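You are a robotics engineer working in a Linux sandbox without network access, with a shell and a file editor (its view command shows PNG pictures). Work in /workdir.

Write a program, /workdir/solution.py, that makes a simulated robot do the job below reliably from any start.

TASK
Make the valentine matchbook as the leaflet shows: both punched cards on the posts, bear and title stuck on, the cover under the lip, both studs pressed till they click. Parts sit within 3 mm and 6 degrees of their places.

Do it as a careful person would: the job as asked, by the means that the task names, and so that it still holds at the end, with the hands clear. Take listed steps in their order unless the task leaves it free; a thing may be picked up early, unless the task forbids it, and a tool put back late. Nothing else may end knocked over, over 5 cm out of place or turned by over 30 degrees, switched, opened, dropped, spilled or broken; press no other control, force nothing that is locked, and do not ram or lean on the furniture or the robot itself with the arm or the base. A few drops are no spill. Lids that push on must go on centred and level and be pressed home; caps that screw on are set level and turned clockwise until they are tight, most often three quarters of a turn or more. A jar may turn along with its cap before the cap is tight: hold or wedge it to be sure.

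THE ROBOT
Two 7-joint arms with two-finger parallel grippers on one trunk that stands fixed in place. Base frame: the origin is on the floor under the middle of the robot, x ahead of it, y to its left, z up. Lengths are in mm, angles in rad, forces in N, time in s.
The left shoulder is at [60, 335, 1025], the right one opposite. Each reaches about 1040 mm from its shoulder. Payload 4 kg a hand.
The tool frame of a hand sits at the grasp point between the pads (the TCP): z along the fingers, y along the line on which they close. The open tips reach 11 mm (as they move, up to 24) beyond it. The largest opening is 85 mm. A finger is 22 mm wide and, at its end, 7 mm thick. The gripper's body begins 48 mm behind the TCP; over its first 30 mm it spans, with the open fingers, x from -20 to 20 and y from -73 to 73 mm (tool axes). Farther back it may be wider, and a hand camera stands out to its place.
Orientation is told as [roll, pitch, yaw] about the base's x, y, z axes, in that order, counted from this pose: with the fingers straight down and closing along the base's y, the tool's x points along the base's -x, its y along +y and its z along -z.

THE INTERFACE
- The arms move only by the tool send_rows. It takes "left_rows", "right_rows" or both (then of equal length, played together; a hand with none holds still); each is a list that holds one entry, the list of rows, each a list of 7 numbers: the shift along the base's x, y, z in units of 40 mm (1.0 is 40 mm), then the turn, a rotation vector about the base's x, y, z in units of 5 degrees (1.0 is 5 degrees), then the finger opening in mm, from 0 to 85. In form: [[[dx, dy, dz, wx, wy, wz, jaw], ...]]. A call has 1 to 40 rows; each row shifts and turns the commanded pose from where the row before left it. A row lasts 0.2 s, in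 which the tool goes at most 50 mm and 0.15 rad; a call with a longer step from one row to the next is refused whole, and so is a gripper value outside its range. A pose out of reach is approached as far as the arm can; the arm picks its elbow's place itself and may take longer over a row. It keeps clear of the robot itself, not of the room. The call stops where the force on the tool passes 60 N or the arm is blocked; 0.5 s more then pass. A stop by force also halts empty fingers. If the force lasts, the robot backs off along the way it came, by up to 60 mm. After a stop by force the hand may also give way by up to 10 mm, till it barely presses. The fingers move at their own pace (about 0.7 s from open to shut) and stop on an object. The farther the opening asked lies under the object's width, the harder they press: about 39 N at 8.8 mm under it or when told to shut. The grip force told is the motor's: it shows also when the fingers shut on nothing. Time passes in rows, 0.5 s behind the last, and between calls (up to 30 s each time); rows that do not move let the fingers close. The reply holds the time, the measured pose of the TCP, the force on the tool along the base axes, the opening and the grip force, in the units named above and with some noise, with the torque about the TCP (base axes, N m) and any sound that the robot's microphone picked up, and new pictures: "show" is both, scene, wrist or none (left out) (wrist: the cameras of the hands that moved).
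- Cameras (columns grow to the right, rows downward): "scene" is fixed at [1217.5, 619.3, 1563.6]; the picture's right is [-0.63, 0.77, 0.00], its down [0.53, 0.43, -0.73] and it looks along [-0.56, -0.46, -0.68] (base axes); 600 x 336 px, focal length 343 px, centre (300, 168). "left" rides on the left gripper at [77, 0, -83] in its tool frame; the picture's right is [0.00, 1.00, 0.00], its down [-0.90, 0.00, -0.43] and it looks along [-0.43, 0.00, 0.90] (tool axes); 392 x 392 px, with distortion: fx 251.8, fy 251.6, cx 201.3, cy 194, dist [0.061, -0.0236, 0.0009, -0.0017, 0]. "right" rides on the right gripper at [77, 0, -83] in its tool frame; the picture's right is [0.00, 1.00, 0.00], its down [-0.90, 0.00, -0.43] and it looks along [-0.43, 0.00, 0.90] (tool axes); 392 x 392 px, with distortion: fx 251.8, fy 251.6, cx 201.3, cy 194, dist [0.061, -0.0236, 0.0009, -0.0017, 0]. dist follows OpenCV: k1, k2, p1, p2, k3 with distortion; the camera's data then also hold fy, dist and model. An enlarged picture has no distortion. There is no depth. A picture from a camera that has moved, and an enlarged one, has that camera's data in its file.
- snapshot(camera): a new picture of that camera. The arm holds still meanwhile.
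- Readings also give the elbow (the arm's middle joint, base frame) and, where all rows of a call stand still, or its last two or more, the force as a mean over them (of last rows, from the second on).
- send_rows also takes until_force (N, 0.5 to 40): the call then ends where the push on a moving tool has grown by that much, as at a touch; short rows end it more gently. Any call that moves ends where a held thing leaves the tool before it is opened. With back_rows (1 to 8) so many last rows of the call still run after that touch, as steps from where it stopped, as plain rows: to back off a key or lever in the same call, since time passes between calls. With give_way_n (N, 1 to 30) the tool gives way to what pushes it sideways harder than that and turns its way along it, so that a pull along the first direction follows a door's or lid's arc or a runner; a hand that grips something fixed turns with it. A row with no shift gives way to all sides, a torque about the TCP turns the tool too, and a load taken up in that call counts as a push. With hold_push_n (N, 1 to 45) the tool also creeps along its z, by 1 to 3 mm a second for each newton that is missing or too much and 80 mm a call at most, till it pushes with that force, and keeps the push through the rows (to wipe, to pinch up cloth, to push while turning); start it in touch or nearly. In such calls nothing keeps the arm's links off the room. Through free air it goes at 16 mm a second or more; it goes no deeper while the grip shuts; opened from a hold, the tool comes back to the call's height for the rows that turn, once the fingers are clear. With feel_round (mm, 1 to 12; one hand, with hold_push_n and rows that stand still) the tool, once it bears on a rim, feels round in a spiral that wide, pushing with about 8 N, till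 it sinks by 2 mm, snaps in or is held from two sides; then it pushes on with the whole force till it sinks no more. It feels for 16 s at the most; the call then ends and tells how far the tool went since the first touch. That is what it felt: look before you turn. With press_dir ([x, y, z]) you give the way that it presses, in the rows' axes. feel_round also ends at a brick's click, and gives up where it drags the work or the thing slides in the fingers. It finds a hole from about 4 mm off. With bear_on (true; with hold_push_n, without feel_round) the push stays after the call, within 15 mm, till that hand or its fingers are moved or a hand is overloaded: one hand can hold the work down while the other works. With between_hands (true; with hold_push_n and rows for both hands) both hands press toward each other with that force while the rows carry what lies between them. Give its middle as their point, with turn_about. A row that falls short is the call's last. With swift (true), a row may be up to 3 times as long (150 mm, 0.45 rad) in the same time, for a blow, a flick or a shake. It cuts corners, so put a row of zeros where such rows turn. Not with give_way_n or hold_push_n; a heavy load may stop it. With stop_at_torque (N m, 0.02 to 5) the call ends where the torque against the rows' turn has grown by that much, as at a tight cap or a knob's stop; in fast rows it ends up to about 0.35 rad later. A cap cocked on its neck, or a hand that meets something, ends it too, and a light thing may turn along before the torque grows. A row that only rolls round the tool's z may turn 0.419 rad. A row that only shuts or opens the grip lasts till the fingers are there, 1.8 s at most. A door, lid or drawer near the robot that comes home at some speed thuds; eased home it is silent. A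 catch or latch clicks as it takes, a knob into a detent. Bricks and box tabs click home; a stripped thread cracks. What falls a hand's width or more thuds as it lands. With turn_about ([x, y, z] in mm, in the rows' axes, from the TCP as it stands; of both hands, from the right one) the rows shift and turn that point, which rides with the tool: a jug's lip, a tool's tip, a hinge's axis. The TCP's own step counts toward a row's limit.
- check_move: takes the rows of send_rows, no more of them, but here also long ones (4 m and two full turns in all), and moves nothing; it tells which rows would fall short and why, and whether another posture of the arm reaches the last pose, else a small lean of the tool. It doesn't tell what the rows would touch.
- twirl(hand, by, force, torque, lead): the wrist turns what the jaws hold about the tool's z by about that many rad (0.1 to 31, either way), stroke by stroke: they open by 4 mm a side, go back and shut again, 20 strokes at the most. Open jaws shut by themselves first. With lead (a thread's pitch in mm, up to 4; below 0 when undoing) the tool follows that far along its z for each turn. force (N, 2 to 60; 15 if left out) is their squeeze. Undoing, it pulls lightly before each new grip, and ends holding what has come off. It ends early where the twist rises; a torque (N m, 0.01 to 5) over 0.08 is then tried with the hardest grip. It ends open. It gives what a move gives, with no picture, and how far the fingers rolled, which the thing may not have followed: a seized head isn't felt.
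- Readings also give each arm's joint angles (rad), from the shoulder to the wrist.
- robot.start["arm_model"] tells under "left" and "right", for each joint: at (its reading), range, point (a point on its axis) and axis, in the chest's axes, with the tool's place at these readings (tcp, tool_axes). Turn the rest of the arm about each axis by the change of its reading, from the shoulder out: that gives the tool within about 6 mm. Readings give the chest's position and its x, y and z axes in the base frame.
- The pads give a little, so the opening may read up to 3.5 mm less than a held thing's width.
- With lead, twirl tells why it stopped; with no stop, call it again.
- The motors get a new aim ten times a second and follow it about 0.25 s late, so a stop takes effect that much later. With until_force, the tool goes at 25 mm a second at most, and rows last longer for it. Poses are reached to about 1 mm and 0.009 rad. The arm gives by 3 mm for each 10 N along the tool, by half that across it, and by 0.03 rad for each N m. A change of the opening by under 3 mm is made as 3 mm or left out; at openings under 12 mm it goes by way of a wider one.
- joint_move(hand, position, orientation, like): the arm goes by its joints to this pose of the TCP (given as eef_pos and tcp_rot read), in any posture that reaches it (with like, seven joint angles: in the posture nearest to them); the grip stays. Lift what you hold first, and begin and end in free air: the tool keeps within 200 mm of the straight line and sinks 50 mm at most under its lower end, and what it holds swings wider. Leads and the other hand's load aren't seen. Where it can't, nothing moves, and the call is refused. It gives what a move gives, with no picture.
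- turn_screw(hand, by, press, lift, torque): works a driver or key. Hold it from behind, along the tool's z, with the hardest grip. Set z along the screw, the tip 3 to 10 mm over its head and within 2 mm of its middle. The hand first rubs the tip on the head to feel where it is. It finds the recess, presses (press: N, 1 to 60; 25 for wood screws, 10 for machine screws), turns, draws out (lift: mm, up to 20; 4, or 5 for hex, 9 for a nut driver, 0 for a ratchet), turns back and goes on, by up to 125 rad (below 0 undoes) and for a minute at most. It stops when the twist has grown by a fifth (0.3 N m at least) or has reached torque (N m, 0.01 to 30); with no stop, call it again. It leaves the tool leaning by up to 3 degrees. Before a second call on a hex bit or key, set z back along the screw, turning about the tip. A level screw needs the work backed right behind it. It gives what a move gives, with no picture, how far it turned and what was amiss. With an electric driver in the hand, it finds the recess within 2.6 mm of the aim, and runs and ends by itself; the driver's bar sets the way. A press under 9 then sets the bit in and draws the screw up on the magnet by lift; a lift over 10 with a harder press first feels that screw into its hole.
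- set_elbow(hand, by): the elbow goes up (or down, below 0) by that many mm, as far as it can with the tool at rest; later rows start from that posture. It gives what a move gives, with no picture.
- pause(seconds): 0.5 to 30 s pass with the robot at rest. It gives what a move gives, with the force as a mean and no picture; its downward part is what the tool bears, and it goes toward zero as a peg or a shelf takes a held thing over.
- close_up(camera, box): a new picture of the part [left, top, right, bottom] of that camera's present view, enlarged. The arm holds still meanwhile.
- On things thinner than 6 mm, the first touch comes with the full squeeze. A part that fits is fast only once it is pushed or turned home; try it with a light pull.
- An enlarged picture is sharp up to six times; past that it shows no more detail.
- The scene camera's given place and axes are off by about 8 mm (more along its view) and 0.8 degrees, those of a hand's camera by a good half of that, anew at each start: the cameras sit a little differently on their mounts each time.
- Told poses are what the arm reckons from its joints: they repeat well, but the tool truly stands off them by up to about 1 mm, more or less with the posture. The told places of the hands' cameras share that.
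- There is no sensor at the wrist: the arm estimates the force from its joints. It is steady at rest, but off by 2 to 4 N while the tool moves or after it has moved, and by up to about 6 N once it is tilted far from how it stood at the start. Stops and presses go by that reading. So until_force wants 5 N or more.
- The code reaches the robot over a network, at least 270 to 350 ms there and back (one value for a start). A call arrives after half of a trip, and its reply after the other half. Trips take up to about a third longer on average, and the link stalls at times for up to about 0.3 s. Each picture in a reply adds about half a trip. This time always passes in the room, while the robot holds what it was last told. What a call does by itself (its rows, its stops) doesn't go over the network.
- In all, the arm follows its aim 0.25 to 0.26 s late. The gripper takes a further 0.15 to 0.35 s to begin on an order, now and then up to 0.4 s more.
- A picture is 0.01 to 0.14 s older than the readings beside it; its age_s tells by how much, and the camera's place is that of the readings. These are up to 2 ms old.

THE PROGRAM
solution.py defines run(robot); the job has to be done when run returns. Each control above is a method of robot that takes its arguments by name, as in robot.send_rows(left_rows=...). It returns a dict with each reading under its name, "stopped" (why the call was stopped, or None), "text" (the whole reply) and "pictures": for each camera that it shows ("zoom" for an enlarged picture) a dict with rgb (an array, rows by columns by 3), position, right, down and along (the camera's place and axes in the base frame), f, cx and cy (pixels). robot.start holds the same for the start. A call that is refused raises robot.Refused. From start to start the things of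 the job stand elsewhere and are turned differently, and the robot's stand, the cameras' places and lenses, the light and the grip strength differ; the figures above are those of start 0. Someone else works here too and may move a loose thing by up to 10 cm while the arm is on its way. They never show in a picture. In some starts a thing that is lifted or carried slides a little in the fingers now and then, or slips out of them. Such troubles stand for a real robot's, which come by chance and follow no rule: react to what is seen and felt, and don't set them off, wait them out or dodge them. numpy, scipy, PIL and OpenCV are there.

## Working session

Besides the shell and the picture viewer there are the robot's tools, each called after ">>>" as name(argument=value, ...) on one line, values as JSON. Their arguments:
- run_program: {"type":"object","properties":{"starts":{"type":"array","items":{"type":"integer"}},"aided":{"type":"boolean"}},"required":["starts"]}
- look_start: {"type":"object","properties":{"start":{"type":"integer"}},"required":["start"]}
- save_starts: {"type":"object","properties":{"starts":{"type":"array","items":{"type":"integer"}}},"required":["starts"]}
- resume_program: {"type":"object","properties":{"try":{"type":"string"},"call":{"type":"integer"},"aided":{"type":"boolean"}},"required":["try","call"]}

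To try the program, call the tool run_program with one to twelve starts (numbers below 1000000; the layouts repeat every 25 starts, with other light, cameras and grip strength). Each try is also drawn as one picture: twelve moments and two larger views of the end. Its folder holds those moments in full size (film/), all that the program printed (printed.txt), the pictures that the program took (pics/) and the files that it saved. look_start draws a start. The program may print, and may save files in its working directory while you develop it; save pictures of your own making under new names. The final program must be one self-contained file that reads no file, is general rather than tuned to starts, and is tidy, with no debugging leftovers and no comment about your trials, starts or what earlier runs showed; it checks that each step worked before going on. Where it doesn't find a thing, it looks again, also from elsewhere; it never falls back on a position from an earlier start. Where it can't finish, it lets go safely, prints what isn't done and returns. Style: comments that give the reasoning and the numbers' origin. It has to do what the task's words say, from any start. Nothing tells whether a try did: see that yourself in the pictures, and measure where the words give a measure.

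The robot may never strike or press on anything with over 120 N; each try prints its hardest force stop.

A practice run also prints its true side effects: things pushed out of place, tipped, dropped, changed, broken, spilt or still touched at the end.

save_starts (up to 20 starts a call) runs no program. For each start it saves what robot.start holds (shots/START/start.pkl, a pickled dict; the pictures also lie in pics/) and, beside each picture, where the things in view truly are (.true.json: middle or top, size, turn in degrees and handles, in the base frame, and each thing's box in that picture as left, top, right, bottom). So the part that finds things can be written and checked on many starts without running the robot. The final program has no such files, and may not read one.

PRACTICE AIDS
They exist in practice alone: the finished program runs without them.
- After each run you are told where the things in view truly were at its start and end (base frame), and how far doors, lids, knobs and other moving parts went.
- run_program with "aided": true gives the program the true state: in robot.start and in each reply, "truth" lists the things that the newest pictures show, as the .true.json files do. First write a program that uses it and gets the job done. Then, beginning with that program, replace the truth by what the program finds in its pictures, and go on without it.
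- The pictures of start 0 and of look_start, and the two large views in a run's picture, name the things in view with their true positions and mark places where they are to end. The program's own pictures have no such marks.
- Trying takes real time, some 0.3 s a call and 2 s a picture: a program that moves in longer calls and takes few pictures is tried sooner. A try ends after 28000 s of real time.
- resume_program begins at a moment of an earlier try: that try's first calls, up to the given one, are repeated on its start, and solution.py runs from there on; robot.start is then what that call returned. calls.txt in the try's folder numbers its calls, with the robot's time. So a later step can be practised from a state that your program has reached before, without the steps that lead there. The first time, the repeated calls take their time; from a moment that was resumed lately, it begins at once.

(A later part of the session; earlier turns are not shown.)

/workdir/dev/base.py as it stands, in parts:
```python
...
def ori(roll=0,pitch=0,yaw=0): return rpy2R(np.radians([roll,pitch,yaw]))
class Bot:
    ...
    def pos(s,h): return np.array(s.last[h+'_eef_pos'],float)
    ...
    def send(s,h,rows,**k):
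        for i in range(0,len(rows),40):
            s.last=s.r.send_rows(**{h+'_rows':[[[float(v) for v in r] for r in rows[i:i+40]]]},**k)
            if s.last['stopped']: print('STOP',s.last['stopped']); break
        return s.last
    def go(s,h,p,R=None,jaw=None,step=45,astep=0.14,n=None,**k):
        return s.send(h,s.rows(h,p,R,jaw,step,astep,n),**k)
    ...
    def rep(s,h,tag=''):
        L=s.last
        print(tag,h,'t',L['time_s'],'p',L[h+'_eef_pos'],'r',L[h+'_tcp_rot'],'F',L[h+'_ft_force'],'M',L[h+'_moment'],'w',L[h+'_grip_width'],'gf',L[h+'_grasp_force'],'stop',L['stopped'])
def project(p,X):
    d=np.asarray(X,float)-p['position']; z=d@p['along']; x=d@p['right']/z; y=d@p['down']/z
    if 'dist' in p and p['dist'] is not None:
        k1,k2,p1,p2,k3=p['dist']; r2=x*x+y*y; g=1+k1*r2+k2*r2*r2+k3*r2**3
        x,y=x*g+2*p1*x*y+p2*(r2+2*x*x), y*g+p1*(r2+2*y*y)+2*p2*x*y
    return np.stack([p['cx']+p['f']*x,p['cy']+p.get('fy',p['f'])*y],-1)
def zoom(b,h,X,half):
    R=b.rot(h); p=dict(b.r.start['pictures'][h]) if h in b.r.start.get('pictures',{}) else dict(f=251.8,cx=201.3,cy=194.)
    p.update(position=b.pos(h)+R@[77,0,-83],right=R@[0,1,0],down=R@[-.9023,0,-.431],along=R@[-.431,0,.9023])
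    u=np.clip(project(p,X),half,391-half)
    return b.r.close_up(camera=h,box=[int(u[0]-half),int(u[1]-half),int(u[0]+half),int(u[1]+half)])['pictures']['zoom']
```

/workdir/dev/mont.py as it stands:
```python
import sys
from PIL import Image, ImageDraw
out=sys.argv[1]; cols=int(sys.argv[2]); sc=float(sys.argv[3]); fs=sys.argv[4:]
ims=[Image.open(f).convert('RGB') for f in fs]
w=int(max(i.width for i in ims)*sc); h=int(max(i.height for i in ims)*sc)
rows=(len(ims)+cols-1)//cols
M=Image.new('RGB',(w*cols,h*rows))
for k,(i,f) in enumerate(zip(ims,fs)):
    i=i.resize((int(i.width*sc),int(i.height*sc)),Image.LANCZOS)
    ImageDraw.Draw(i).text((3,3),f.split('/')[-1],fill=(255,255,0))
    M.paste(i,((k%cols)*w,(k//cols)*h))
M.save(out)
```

View /tmp/a.png

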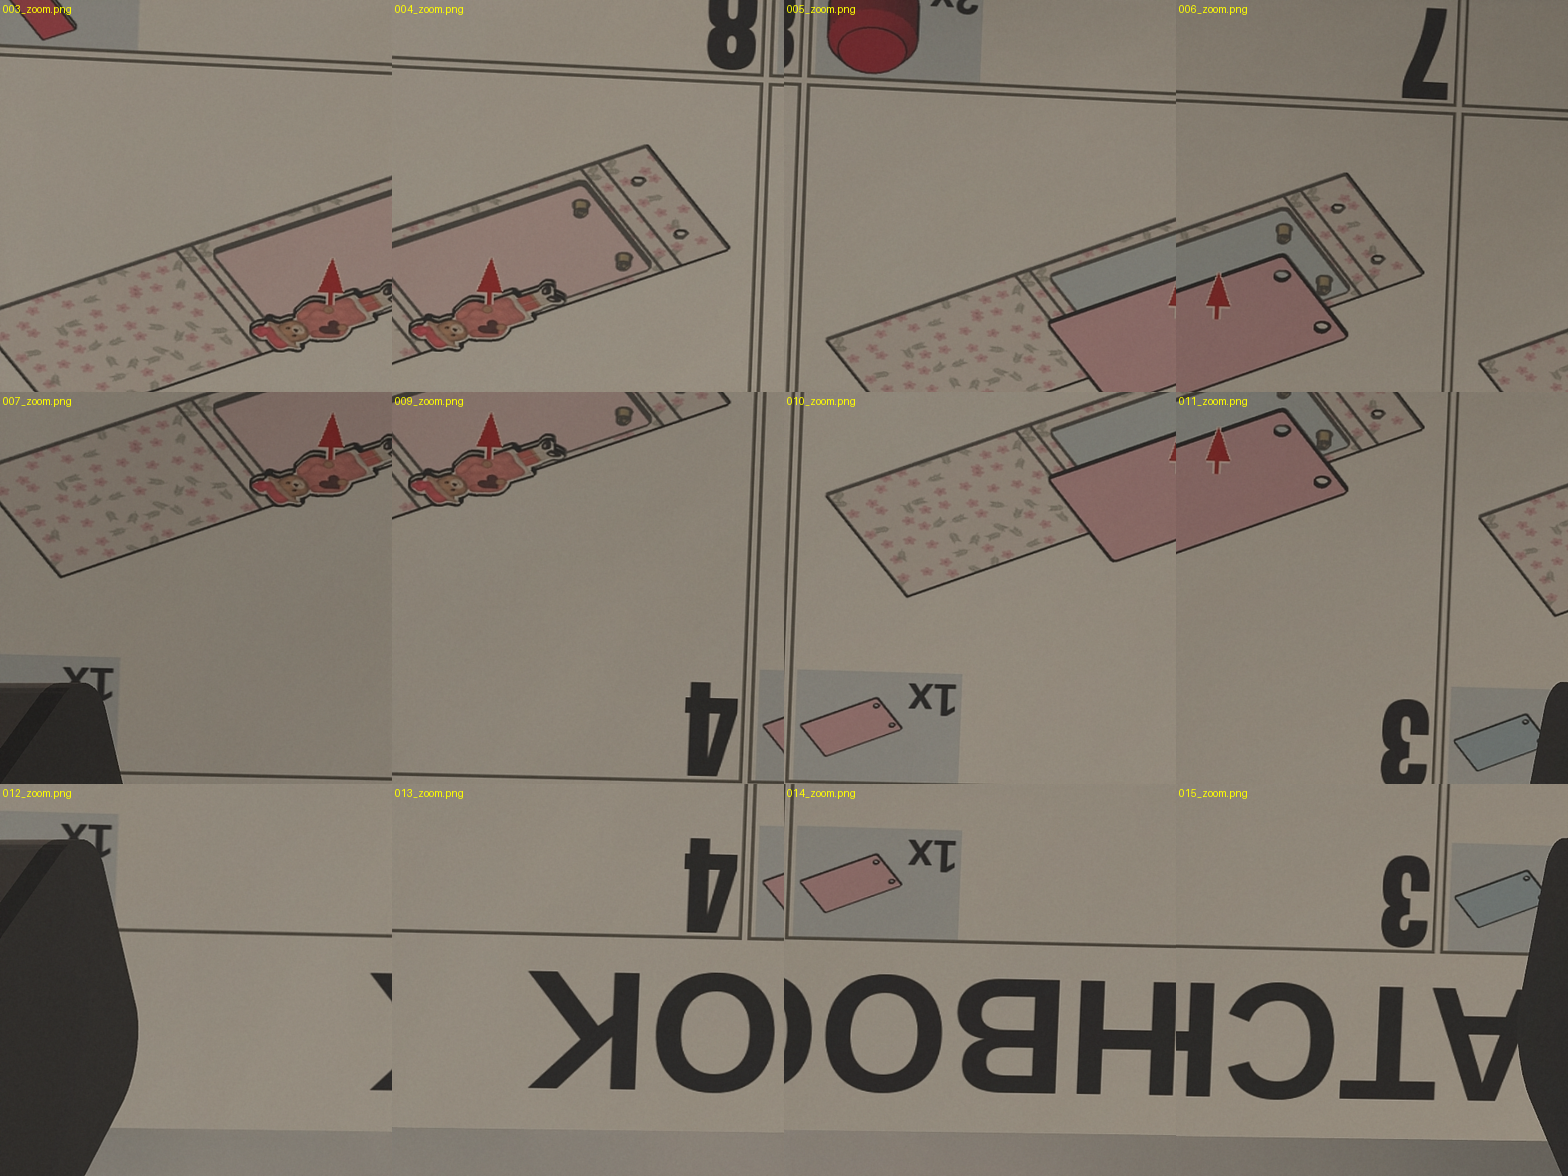

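View /tmp/b.png

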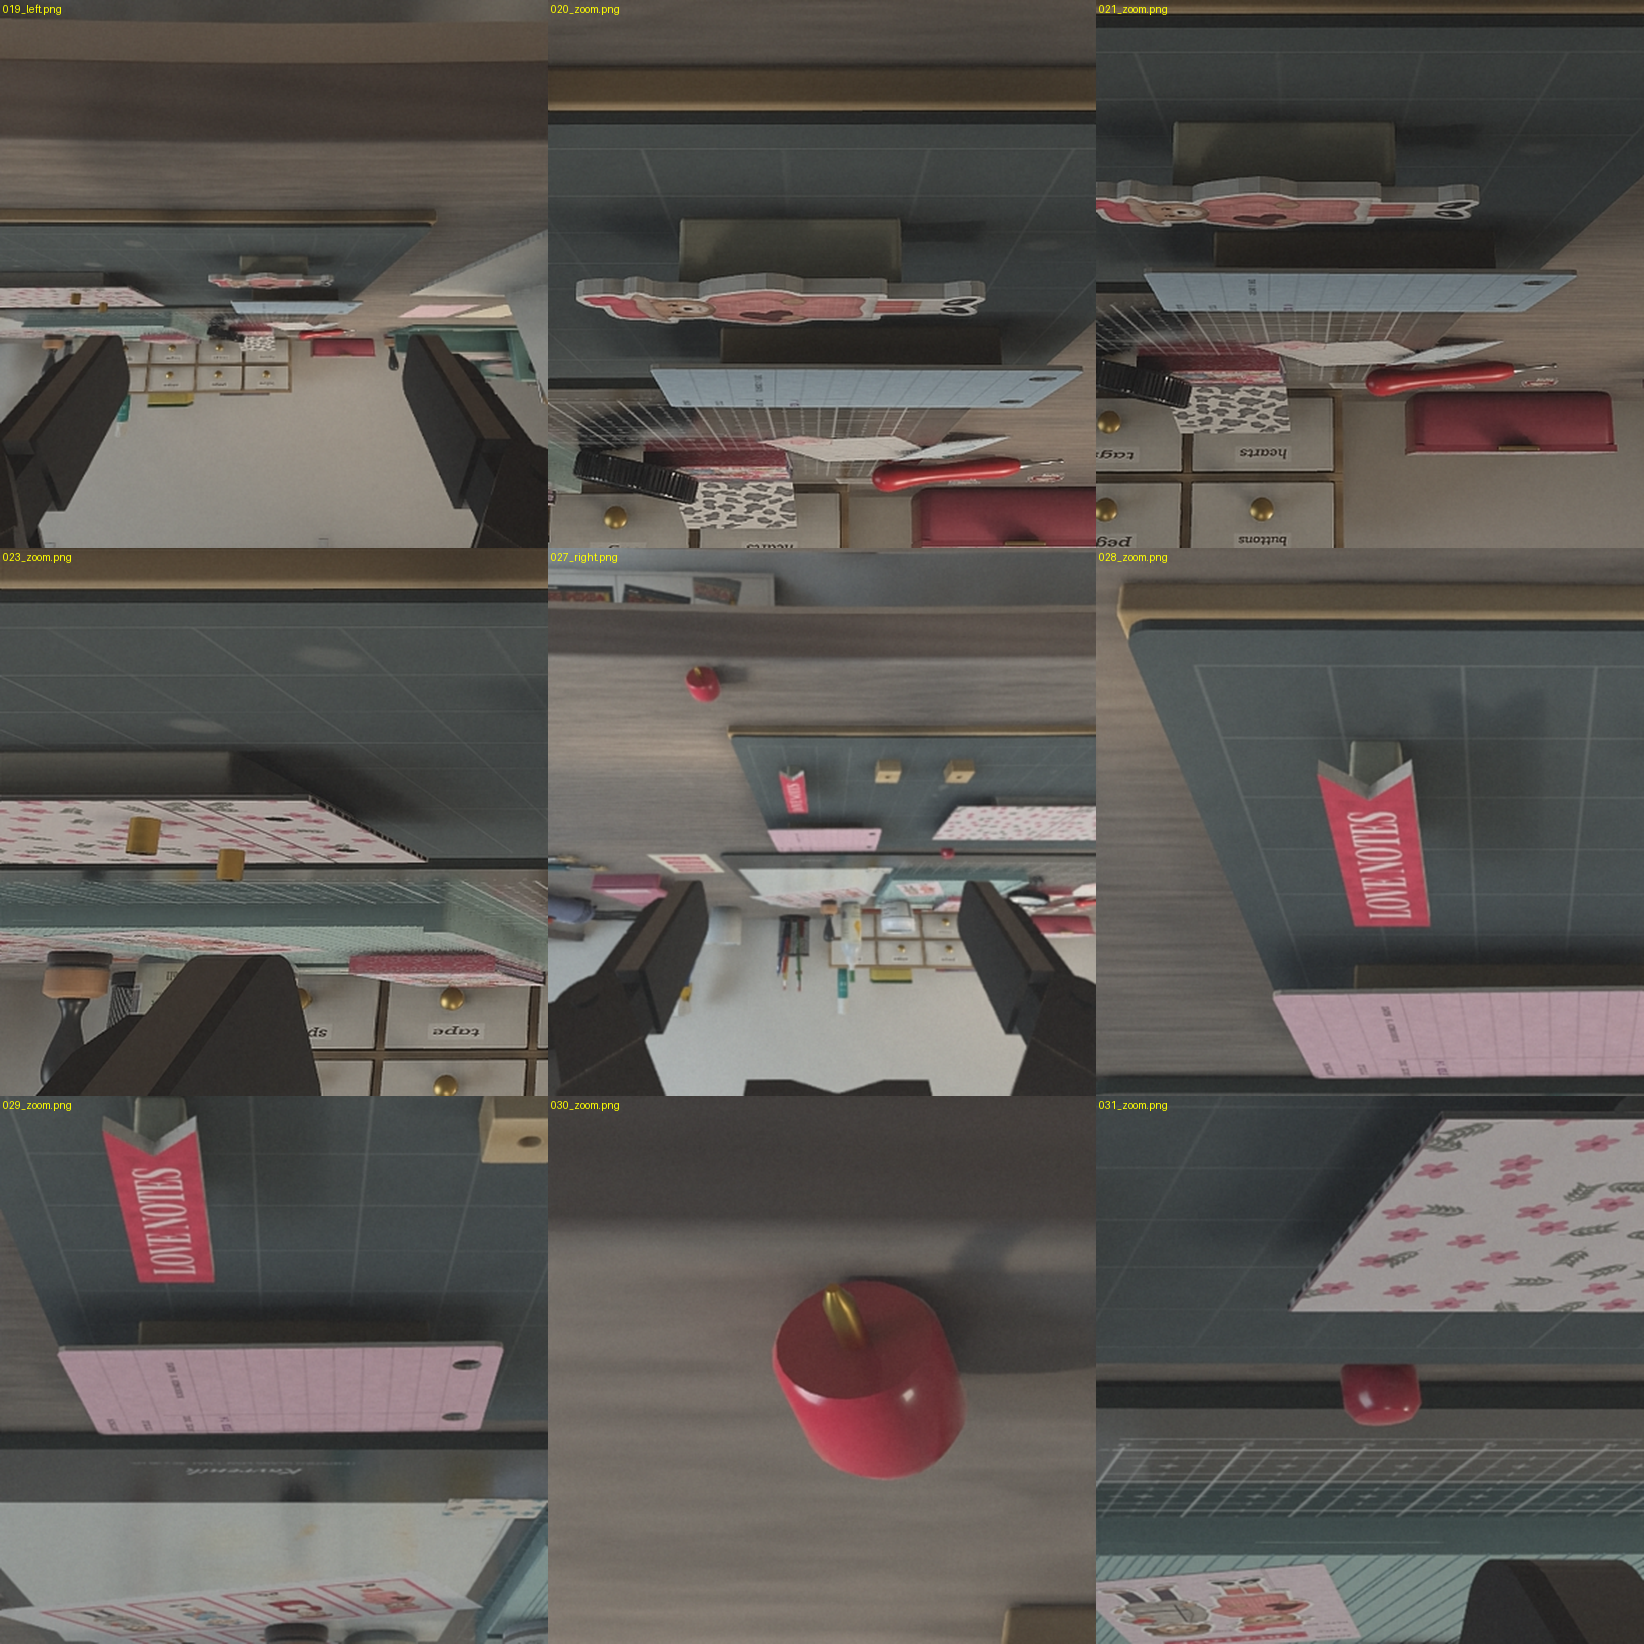

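View /tmp/c.png

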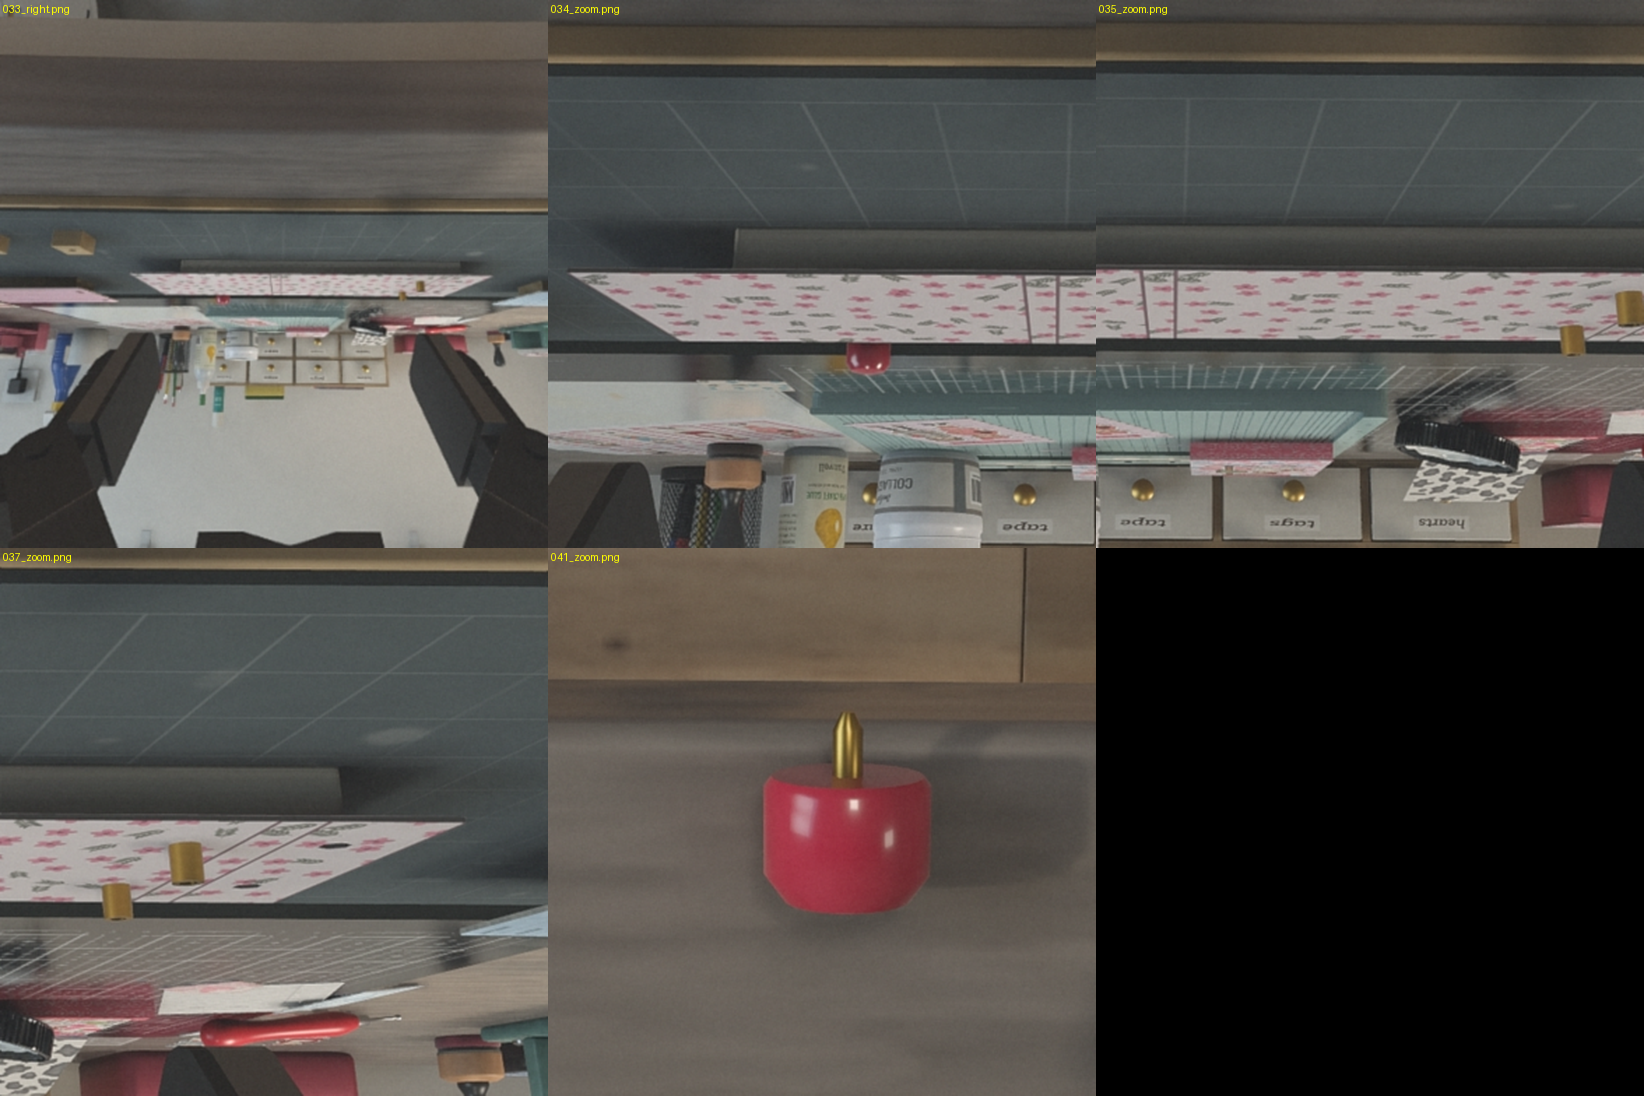

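```bash
cd /workdir; cat > dev/util.py <<'EOF'
import json,numpy as np,cv2,sys
sys.path.insert(0,'/workdir/dev')
from base import *
def load(f):
    f=f.replace('.png','').replace('.json','')
    j=json.load(open(f+'.json')); p={k:(np.array(v,float) if isinstance(v,list) else v) for k,v in j.items()}
    p['rgb']=cv2.imread(f+'.png')[:,:,::-1].copy(); return p
def ortho(p,cx,cy,z,hx,hy,s):
    # rows: +x downward, columns: +y to the right
    xs=cx+np.arange(-hx,hx,1/s); ys=cy+np.arange(-hy,hy,1/s)
    X,Y=np.meshgrid(xs,ys,indexing='ij'); u=project(p,np.stack([X,Y,np.full_like(X,z)],-1)).astype(np.float32)
    return cv2.remap(p['rgb'],u[...,0]-.5,u[...,1]-.5,cv2.INTER_CUBIC),xs,ys
def grid(im,xs,ys,step=10):
    im=im.copy()
    for x in np.arange(np.ceil(xs[0]/step)*step,xs[-1],step):
        r=int(round((x-xs[0])/(xs[1]-xs[0]))); cv2.line(im,(0,r),(12,r),(255,255,0),1); cv2.putText(im,'%d'%x,(14,r+4),0,.4,(255,255,0))
    for y in np.arange(np.ceil(ys[0]/step)*step,ys[-1],step):
        c=int(round((y-ys[0])/(ys[1]-ys[0]))); cv2.line(im,(c,0),(c,12),(255,255,0),1); cv2.putText(im,'%d'%y,(c-10,24),0,.35,(255,255,0))
    return im
def save(f,im): cv2.imwrite(f,np.ascontiguousarray(im[:,:,::-1]))
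EOF
python3 -c "
import sys; sys.path.insert(0,'dev')
from util import *
a=grid(*ortho(load('runs/002_start0/pics/018_right'),640,-60,769,50,125,6))
b=grid(*ortho(load('runs/002_start0/pics/012_zoom'),628,-230,771,90,125,6))
save('/tmp/a.png',np.vstack([a,b]))
"
```

```text
(no output)
```

View /tmp/a.png

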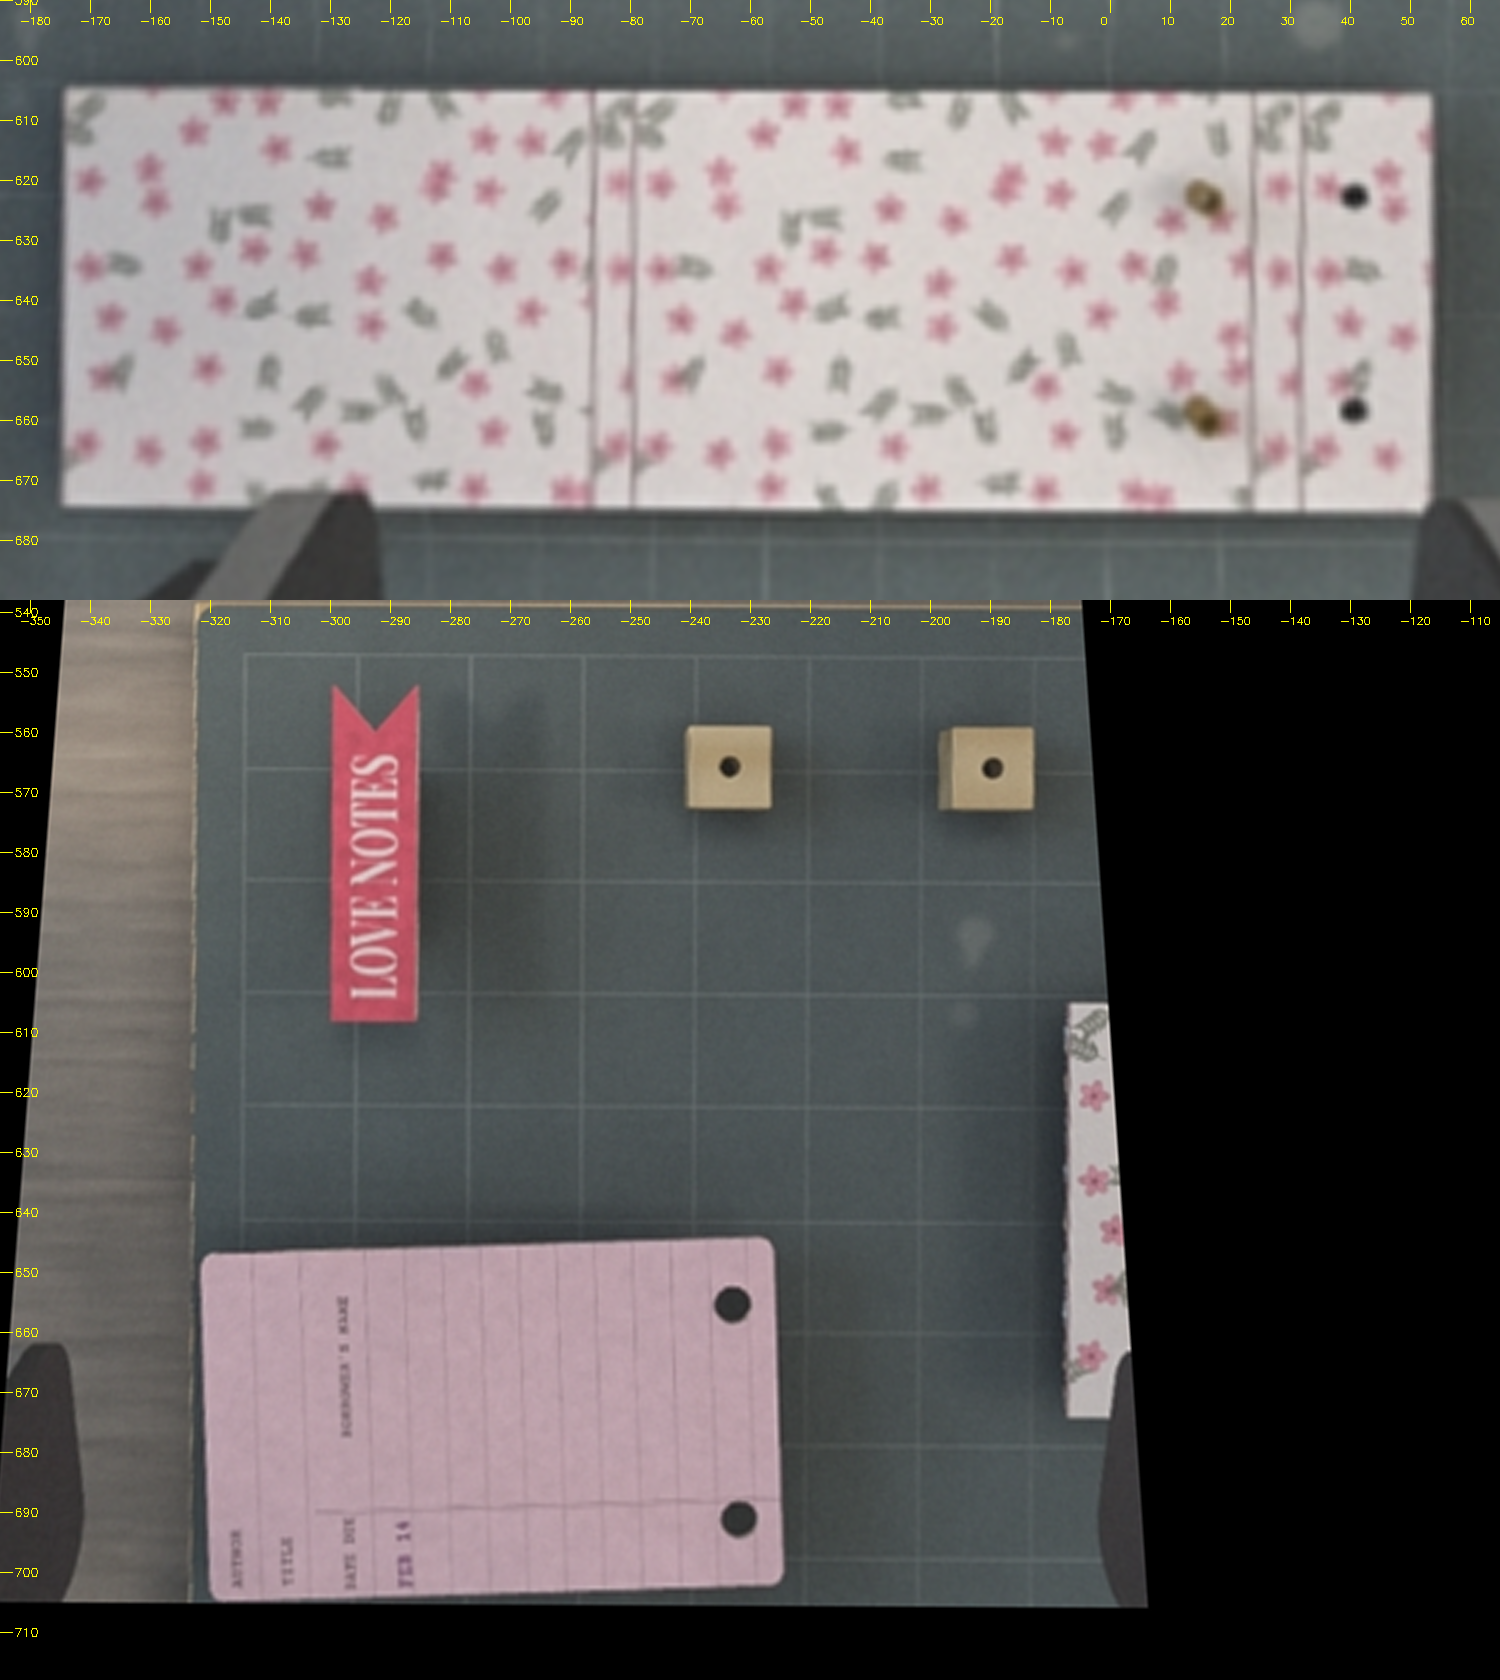

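```bash
cd /workdir; cat >> dev/base.py <<'EOF'
def tip(w): return 11+np.sqrt(57.5**2-(37-(85.4-w)/2)**2)-44
def truth(b,*names):
    for t in b.last.get('truth',[]) if isinstance(b.last.get('truth'),list) else b.last['truth']['things']:
        if any(n in t['name'] for n in names): print('   T',{k:v for k,v in t.items() if k in('name','centre','yaw','tilt','foot_top_z','now','size') or k not in ('box','handles','moves','axis','pivot','shut_open')})
def turn(b,h,p,rv,**k):
    # go to p while turning by the rotation vector rv (degrees, base axes), however long
    d=np.asarray(p,float)-b.pos(h); rv=np.asarray(rv,float)
    n=int(np.ceil(max(np.linalg.norm(d)/45,np.linalg.norm(rv)/8,1)))
    return b.send(h,[[*(d/n/40),*(rv/n/5),b.jaw[h]]]*n,**k)
EOF
cat > dev/e1.py <<'EOF'
def run(robot):
    b=Bot(robot); h='left'
    print(type(robot.start['truth']))
    turn(b,h,[570,60,900],[0,0,270]); b.rep(h); print(b.last['text'])
    R=ori(0,0,-90)
    for w in (0,26,58,85):
        b.go(h,[580 if w<80 else 590,75,758+tip(w)+4],R,jaw=w); b.rep(h)
        b.go(h,b.pos(h)-[0,0,10],R,n=20,until_force=5); b.rep(h,'touch %d'%w); print(b.last['text'].split('\n')[0], 'tip',b.pos(h)[2]-758,'model',tip(w))
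        b.last=robot.pause(seconds=0.5); b.rep(h)
        b.go(h,b.pos(h)+[0,0,30],R)
    R=ori(0,0,-92)
    b.go(h,[675,155,830],R,jaw=66)
    b.go(h,[675,155,770+tip(58)-2],R,show='wrist'); b.rep(h); truth(b,'blue')
    for w in (61,58,55):
        b.go(h,[675,155,770+tip(58)-2],R,jaw=w,n=3,show='wrist'); b.rep(h,'jaw %d'%w); truth(b,'blue')
        print(b.last['text'][-300:])
    zoom(b,h,[675,155,770],90)
    b.go(h,[675,155,830],R,step=10,show='wrist'); b.rep(h); truth(b,'blue')
    zoom(b,h,b.pos(h)-[0,0,18],90)
    R=ori(0,0,-90)
    b.go(h,[640,-28,805],R,step=25,show='wrist'); b.rep(h); truth(b,'blue','wrap')
    zoom(b,h,[640,13,780],60)
    b.go(h,[640,-28,790],R,step=2,show='wrist',until_force=5); b.rep(h); truth(b,'blue','wrap')
    zoom(b,h,[640,13,775],60)
    b.go(h,b.pos(h),R,jaw=64,n=3,show='wrist'); b.rep(h); truth(b,'blue','wrap')
    b.go(h,b.pos(h)+[0,0,50],R,show='wrist'); b.rep(h); truth(b,'blue','wrap')
EOF
cat dev/base.py dev/e1.py > solution.py
```

```text
(no output)
```

>>> run_program(starts=[0], aided=true)

```text
start 0: the program ran to its end; ended at 59 s after 31 calls; force stops 0; side effects: none; picture: runs/005_start0/film.png
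truly, at the start (base frame, mm): blue punched card middle [675.0, 155.0, 771.0], turned 178.0 degrees; pink punched card middle [675.0, -275.0, 771.0], turned -178.0 degrees; padded bear sticker middle [580.0, 139.0, 771.0], turned -180.0 degrees; padded title sticker middle [580.0, -295.0, 771.0], turned -180.0 degrees; red press stud middle [496.0, -331.0, 757.0], turned -90.0 degrees; red press stud middle [743.0, -141.0, 758.0], turned -2.0 degrees; matchbook wrap lip middle [640.0, 41.0, 768.0], turned to 0.0 degrees (shut 90.0, open 0.0); matchbook wrap front cover middle [640.0, -133.0, 768.0], turned to -0.0 degrees (shut 90.0, open 0.0); matchbook wrap foot fold middle [640.0, 26.0, 768.0], turned to 0.0 degrees (shut 90.0, open 0.0); matchbook wrap spine middle [640.0, -85.0, 768.0], turned to -0.0 degrees (shut 90.0, open 0.0); matchbook wrap middle [640.0, -30.0, 768.0], turned -180.0 degrees; grey project board middle [635.0, -60.0, 760.0], turned -90.0 degrees
truly, at the end (base frame, mm): blue punched card middle [640.0, -28.0, 770.0], turned 180.0 degrees; pink punched card middle [675.0, -275.0, 771.0], turned -178.0 degrees; padded bear sticker middle [580.0, 139.0, 771.0], turned 180.0 degrees; padded title sticker middle [580.0, -295.0, 771.0], turned -180.0 degrees; red press stud middle [496.0, -331.0, 757.0], turned -90.0 degrees; red press stud middle [743.0, -141.0, 758.0], turned -2.0 degrees; matchbook wrap middle [640.0, -30.0, 768.0], turned 180.0 degrees; matchbook wrap foot fold middle [641.0, 26.0, 768.0], turned to 0.0 degrees (shut 90.0, open 0.0); grey project board middle [635.0, -60.0, 760.0], turned -90.0 degrees; matchbook wrap spine middle [640.0, -85.0, 768.0], turned to 0.0 degrees (shut 90.0, open 0.0); matchbook wrap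 lip middle [641.0, 41.0, 768.0], turned to -0.0 degrees (shut 90.0, open 0.0); matchbook wrap front cover middle [640.0, -133.0, 769.0], turned to 0.0 degrees (shut 90.0, open 0.0); floral card scrap middle [836.0, -203.0, 756.0], turned -92.0 degrees; decorated library card middle [918.0, -128.0, 765.0], turned -68.0 degrees; black craft mat middle [949.0, -100.0, 753.0], turned -90.0 degrees; envelope cutout middle [913.0, 135.0, 757.0], turned -90.0 degrees
truly, parts that move: matchbook wrap lip turns from 90 (shut) to 0 (open) degrees: 0 at the start, 0 to 0 on the way, -0 at the end; matchbook wrap front cover turns from 90 (shut) to 0 (open) degrees: -0 at the start, -0 to -0 on the way, 0 at the end; matchbook wrap foot fold turns from 90 (shut) to 0 (open) degrees: 0 at the start, 0 to 0 on the way, 0 at the end; matchbook wrap spine turns from 90 (shut) to 0 (open) degrees: -0 at the start, -0 to -0 on the way, 0 at the end
, -85.0, 768.0], 'now': -0.0}
   T {'name': 'matchbook wrap lip', 'centre': [640.0, 41.0, 768.0], 'now': -0.0}
   T {'name': 'matchbook wrap front cover', 'centre': [640.0, -133.0, 768.0], 'now': -0.0}
 left t 55.2 p [640.3, -27.6, 789.9] r [0.002, 0.002, -1.576] F [0.2, -0.4, 1.5] M [-0.05, 0.06, 0.02] w 58.0 gf 19.4 stop None
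   T {'name': 'blue punched card', 'centre': [640.0, -28.0, 773.0], 'size': [58.0, 96.0, 1.0], 'yaw': 180.0, 'tilt': 0, 'foot_top_z': [773.0, 774.0]}
   T {'name': 'matchbook wrap', 'centre': [640.0, -30.0, 768.0], 'size': [70.0, 104.0, 1.0], 'yaw': 180.0, 'tilt': 0, 'foot_top_z': [768.0, 769.0]}
   T {'name': 'matchbook wrap foot fold', 'centre': [641.0, 26.0, 768.0], 'now': 0.0}
   T {'name': 'matchbook wrap spine', 'centre': [640.0, -85.0, 768.0], 'now': 0.0}
   T {'name': 'matchbook wrap lip', 'centre': [641.0, 41.0, 768.0], 'now': -0.0}
   T {'name': 'matchbook wrap front cover', 'centre': [640.0, -133.0, 769.0], 'now': 0.0}
 left t 57.3 p [640.3, -27.7, 790.4] r [0.002, 0.002, -1.567] F [0.0, -0.9, 1.7] M [0.04, 0.05, 0.06] w 64.0 gf 0.0 stop None
   T {'name': 'blue punched card', 'centre': [640.0, -28.0, 770.0], 'size': [58.0, 96.0, 1.0], 'yaw': 180.0, 'tilt': 0, 'foot_top_z': [769.0, 770.0]}
   T {'name': 'matchbook wrap', 'centre': [640.0, -30.0, 768.0], 'size': [70.0, 104.0, 1.0], 'yaw': 180.0, 'tilt': 0, 'foot_top_z': [768.0, 769.0]}
   T {'name': 'matchbook wrap foot fold', 'centre': [641.0, 26.0, 768.0], 'now': 0.0}
   T {'name': 'matchbook wrap spine', 'centre': [640.0, -85.0, 768.0], 'now': 0.0}
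   T {'name': 'matchbook wrap lip', 'centre': [641.0, 41.0, 768.0], 'now': -0.0}
   T {'name': 'matchbook wrap front cover', 'centre': [640.0, -133.0, 769.0], 'now': 0.0}
 left t 58.9 p [640.9, -27.3, 840.4] r [-0.003, -0.003, -1.574] F [-0.1, 1.2, 1.6] M [-0.14, -0.06, 0.11] w 64.0 gf 0.2 stop None
   T {'name': 'blue punched card', 'centre': [640.0, -28.0, 770.0], 'size': [58.0, 96.0, 1.0], 'yaw': 180.0, 'tilt': 0, 'foot_top_z': [769.0, 770.0]}
   T {'name': 'matchbook wrap', 'centre': [640.0, -30.0, 768.0], 'size': [70.0, 104.0, 1.0], 'yaw': 180.0, 'tilt': 0, 'foot_top_z': [768.0, 769.0]}
   T {'name': 'matchbook wrap foot fold', 'centre': [641.0, 26.0, 768.0], 'now': 0.0}
   T {'name': 'matchbook wrap spine', 'centre': [640.0, -85.0, 768.0], 'now': 0.0}
   T {'name': 'matchbook wrap lip', 'centre': [641.0, 41.0, 768.0], 'now': -0.0}
   T {'name': 'matchbook wrap front cover', 'centre': [640.0, -133.0, 769.0], 'now': 0.0}
```

```bash
cd /workdir; grep -v "wrap" runs/005_start0/printed.txt | cut -c1-220| head -90; P=runs/005_start0/pics; F=($(ls $P/*.png | tail -n +4)); python3 dev/mont.py /tmp/a.png 4 1 ${F[@]}
```

```text
<class 'list'>
 left t 7.5 p [570.8, 58.6, 898.3] r [-0.003, 0.0, -1.569] F [-0.1, -0.6, 0.4] M [0.28, 0.07, 0.08] w 85.3 gf 0.0 stop None
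time_s: 7.5
left_eef_pos: [570.8, 58.6, 898.3]
left_tcp_rot: [-0.003, 0.0, -1.569]
left_ft_force: [-0.1, -0.6, 0.4]
left_moment: [0.28, 0.07, 0.08]
left_grip_width: 85.3
left_grasp_force: 0.0
left_joint angles: [0.675, 0.773, 0.379, 1.222, -0.283, 1.201, -1.866]
left_elbow: [294.0, 149.8, 1324.0]
right_eef_pos: [401.0, -224.7, 1101.4]
right_tcp_rot: [0.0, 0.0, 0.0]
right_ft_force: [-0.3, -0.4, 0.7]
right_moment: [0.08, -0.08, -0.04]
right_grip_width: 85.3
right_grasp_force: 0.0
right_joint angles: [-0.663, 0.302, -1.272, 1.543, 0.29, 1.508, 2.527]
right_elbow: [147.9, -411.1, 1428.1]
left joints allow a turn about the tool's z of: [5.585, -1.571]
chest position: [-0.2, 0.0, 1024.8]
chest axes: [[1.0, 0.0, 0.0001], [0.0, 1.0, 0.0], [-0.0001, 0.0, 1.0]]
 left t 9.4 p [580.3, 75.4, 786.8] r [0.005, -0.002, -1.572] F [0.1, 0.8, 0.2] M [-0.13, -0.11, 0.03] w 0.0 gf 22.6 stop None
STOP stopped in row 14 (left hand): the force on the tool changed by as much as was asked; the commanded pose now lies on the row's line, as far along as the tool got
touch 0 left t 13.1 p [580.0, 75.4, 781.9] r [0.003, -0.002, -1.572] F [-1.4, 1.2, 1.8] M [-0.14, -0.33, 0.02] w 0.0 gf 22.6 stop stopped in row 14 (left hand): the force on the tool changed by as much as was asked; the 
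time_s: 13.1 tip 23.899999999999977 model 24.216780755299396
 left t 14.4 p [580.0, 75.4, 782.0] r [0.003, -0.002, -1.572] F [-1.7, 1.4, 1.2] M [-0.15, -0.31, 0.02] w 0.0 gf 22.7 stop None
 left t 17.0 p [579.9, 75.3, 786.2] r [0.0, 0.0, -1.573] F [-1.4, -1.1, 0.5] M [0.13, -0.34, 0.06] w 26.0 gf 0.0 stop None
STOP stopped in row 16 (left hand): the force on the tool changed by as much as was asked; the commanded pose now lies on the row's line, as far along as the tool got
touch 26 left t 21.0 p [580.3, 75.3, 782.0] r [0.0, 0.0, -1.564] F [-0.7, -0.3, 2.4] M [0.1, -0.19, 0.05] w 26.0 gf 0.1 stop stopped in row 16 (left hand): the force on the tool changed by as much as was asked; the comma
time_s: 21.0 tip 24.0 model 24.03472626391749
 left t 22.3 p [580.5, 75.2, 782.0] r [0.0, 0.0, -1.564] F [-0.5, -0.4, 1.6] M [0.12, -0.18, 0.05] w 26.0 gf 0.1 stop None
 left t 24.9 p [580.7, 75.4, 781.8] r [0.002, 0.0, -1.573] F [1.0, -1.6, 1.7] M [0.19, 0.14, -0.07] w 58.0 gf 0.0 stop None
STOP stopped in row 16 (left hand): the force on the tool changed by as much as was asked; the commanded pose now lies on the row's line, as far along as the tool got
touch 58 left t 28.9 p [580.3, 75.3, 777.5] r [0.0, 0.0, -1.573] F [-0.7, 0.1, 1.1] M [-0.04, -0.2, -0.08] w 58.0 gf 0.0 stop stopped in row 16 (left hand): the force on the tool changed by as much as was asked; the comm
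time_s: 28.9 tip 19.5 model 19.56767067314282
 left t 30.2 p [580.3, 75.4, 777.5] r [0.0, 0.0, -1.573] F [-1.0, 0.2, 0.7] M [-0.03, -0.21, -0.06] w 58.0 gf 0.7 stop None
 left t 32.7 p [589.7, 74.3, 773.5] r [0.0, 0.005, -1.573] F [-0.9, -0.1, 1.1] M [0.04, -0.14, -0.03] w 84.8 gf 0.1 stop None
STOP stopped in row 16 (left hand): the force on the tool changed by as much as was asked; the commanded pose now lies on the row's line, as far along as the tool got
touch 85 left t 36.8 p [590.2, 74.4, 769.2] r [0.0, 0.004, -1.573] F [-0.5, -0.3, 2.4] M [0.0, -0.05, -0.05] w 84.8 gf 0.4 stop stopped in row 16 (left hand): the force on the tool changed by as much as was asked; the co
time_s: 36.8 tip 11.200000000000045 model 11.181557238286658
 left t 38.1 p [590.4, 74.3, 769.3] r [0.0, 0.004, -1.573] F [-0.2, -0.3, 2.2] M [-0.02, -0.03, -0.04] w 84.8 gf 0.0 stop None
 left t 41.6 p [676.1, 154.9, 790.5] r [0.008, 0.0, -1.611] F [0.4, -0.5, 3.0] M [0.01, -0.02, -0.03] w 66.0 gf 0.1 stop None
   T {'name': 'blue punched card', 'centre': [675.0, 155.0, 771.0], 'size': [58.0, 96.0, 1.0], 'yaw': 178.0, 'tilt': 0, 'foot_top_z': [770.0, 771.0]}
   T {'name': 'small blue card', 'centre': [960.0, 211.0, 755.0], 'size': [42.0, 43.0, 0.0], 'yaw': -119.0, 'tilt': 10, 'foot_top_z': [750.0, 760.0]}
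jaw 61 left t 43.1 p [673.8, 155.7, 784.7] r [-0.007, 0.003, -1.6] F [-0.3, -0.3, 0.6] M [0.11, -0.06, 0.03] w 60.8 gf 0.0 stop None
   T {'name': 'blue punched card', 'centre': [675.0, 155.0, 771.0], 'size': [58.0, 96.0, 1.0], 'yaw': 178.0, 'tilt': 0, 'foot_top_z': [770.0, 771.0]}
   T {'name': 'small blue card', 'centre': [960.0, 211.0, 755.0], 'size': [42.0, 43.0, 0.0], 'yaw': -119.0, 'tilt': 10, 'foot_top_z': [750.0, 760.0]}
85.3
right_grasp_force: 0.0
right_joint angles: [-0.663, 0.302, -1.272, 1.543, 0.288, 1.508, 2.527]
right_elbow: [147.9, -411.1, 1428.1]
left joints allow a turn about the tool's z of: [5.236, -1.571]
chest position: [-0.1, 0.0, 1024.8]
chest axes: [[1.0, 0.0, 0.0], [0.0, 1.0, 0.0], [0.0, 0.0, 1.0]]
jaw 58 left t 44.9 p [675.0, 154.5, 787.7] r [0.0, 0.004, -1.606] F [-0.6, 0.3, -0.5] M [0.06, -0.25, -0.02] w 58.0 gf 0.1 stop None
   T {'name': 'blue punched card', 'centre': [675.0, 154.0, 771.0], 'size': [58.0, 96.0, 1.0], 'yaw': 178.0, 'tilt': 0, 'foot_top_z': [771.0, 772.0]}
   T {'name': 'small blue card', 'centre': [960.0, 211.0, 755.0], 'size': [42.0, 43.0, 0.0], 'yaw': -119.0, 'tilt': 10, 'foot_top_z': [750.0, 760.0]}
85.3
right_grasp_force: 0.1
right_joint angles: [-0.663, 0.302, -1.272, 1.543, 0.288, 1.508, 2.527]
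right_elbow: [147.9, -411.1, 1428.1]
left joints allow a turn about the tool's z of: [5.236, -1.571]
chest position: [-0.1, 0.0, 1024.8]
chest axes: [[1.0, 0.0, 0.0], [0.0, 1.0, 0.0], [0.0, 0.0, 1.0]]
jaw 55 left t 46.5 p [674.9, 154.5, 787.6] r [0.005, -0.002, -1.607] F [-1.6, 0.1, -1.1] M [0.06, -0.35, -0.02] w 58.0 gf 19.5 stop None
   T {'name': 'blue punched card', 'centre': [675.0, 154.0, 771.0], 'size': [58.0, 96.0, 1.0], 'yaw': 178.0, 'tilt': 0, 'foot_top_z': [770.0, 772.0]}
   T {'name': 'small blue card', 'centre': [960.0, 211.0, 755.0], 'size': [42.0, 43.0, 0.0], 'yaw': -119.0, 'tilt': 10, 'foot_top_z': [750.0, 760.0]}
ght_grasp_force: 0.1
right_joint angles: [-0.663, 0.302, -1.272, 1.543, 0.288, 1.508, 2.527]
right_elbow: [147.9, -411.1, 1428.1]
left joints allow a turn about the tool's z of: [5.236, -1.745]
chest position: [-0.2, 0.0, 1024.8]
chest axes: [[1.0, 0.0, 0.0001], [0.0, 1.0, 0.0], [-0.0001, 0.0, 1.0]]
 left t 48.9 p [675.0, 155.7, 830.4] r [-0.005, -0.003, -1.606] F [-0.7, 0.2, 0.5] M [-0.01, -0.17, -0.01] w 58.0 gf 18.8 stop None
   T {'name': 'blue punched card', 'centre': [675.0, 156.0, 814.0], 'size': [58.0, 96.0, 1.0], 'yaw': 178.0, 'tilt': 0, 'foot_top_z': [813.0, 815.0]}
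   T {'name': 'small blue card', 'centre': [960.0, 211.0, 755.0], 'size': [42.0, 43.0, 0.0], 'yaw': -119.0, 'tilt': 10, 'foot_top_z': [750.0, 760.0]}
 left t 52.1 p [639.2, -28.8, 804.1] r [0.0, 0.002, -1.567] F [2.5, 0.5, 1.4] M [-0.09, 0.38, -0.01] w 58.0 gf 19.1 stop None
   T {'name': 'blue punched card', 'centre': [639.0, -29.0, 788.0], 'size': [58.0, 96.0, 1.0], 'yaw': -180.0, 'tilt': 0, 'foot_top_z': [787.0, 788.0]}
 left t 55.2 p [640.3, -27.6, 789.9] r [0.002, 0.002, -1.576] F [0.2, -0.4, 1.5] M [-0.05, 0.06, 0.02] w 58.0 gf 19.4 stop None
   T {'name': 'blue punched card', 'centre': [640.0, -28.0, 773.0], 'size': [58.0, 96.0, 1.0], 'yaw': 180.0, 'tilt': 0, 'foot_top_z': [773.0, 774.0]}
 left t 57.3 p [640.3, -27.7, 790.4] r [0.002, 0.002, -1.567] F [0.0, -0.9, 1.7] M [0.04, 0.05, 0.06] w 64.0 gf 0.0 stop None
   T {'name': 'blue punched card', 'centre': [640.0, -28.0, 770.0], 'size': [58.0, 96.0, 1.0], 'yaw': 180.0, 'tilt': 0, 'foot_top_z': [769.0, 770.0]}
 left t 58.9 p [640.9, -27.3, 840.4] r [-0.003, -0.003, -1.574] F [-0.1, 1.2, 1.6] M [-0.14, -0.06, 0.11] w 64.0 gf 0.2 stop None
   T {'name': 'blue punched card', 'centre': [640.0, -28.0, 770.0], 'size': [58.0, 96.0, 1.0], 'yaw': 180.0, 'tilt': 0, 'foot_top_z': [769.0, 770.0]}
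```

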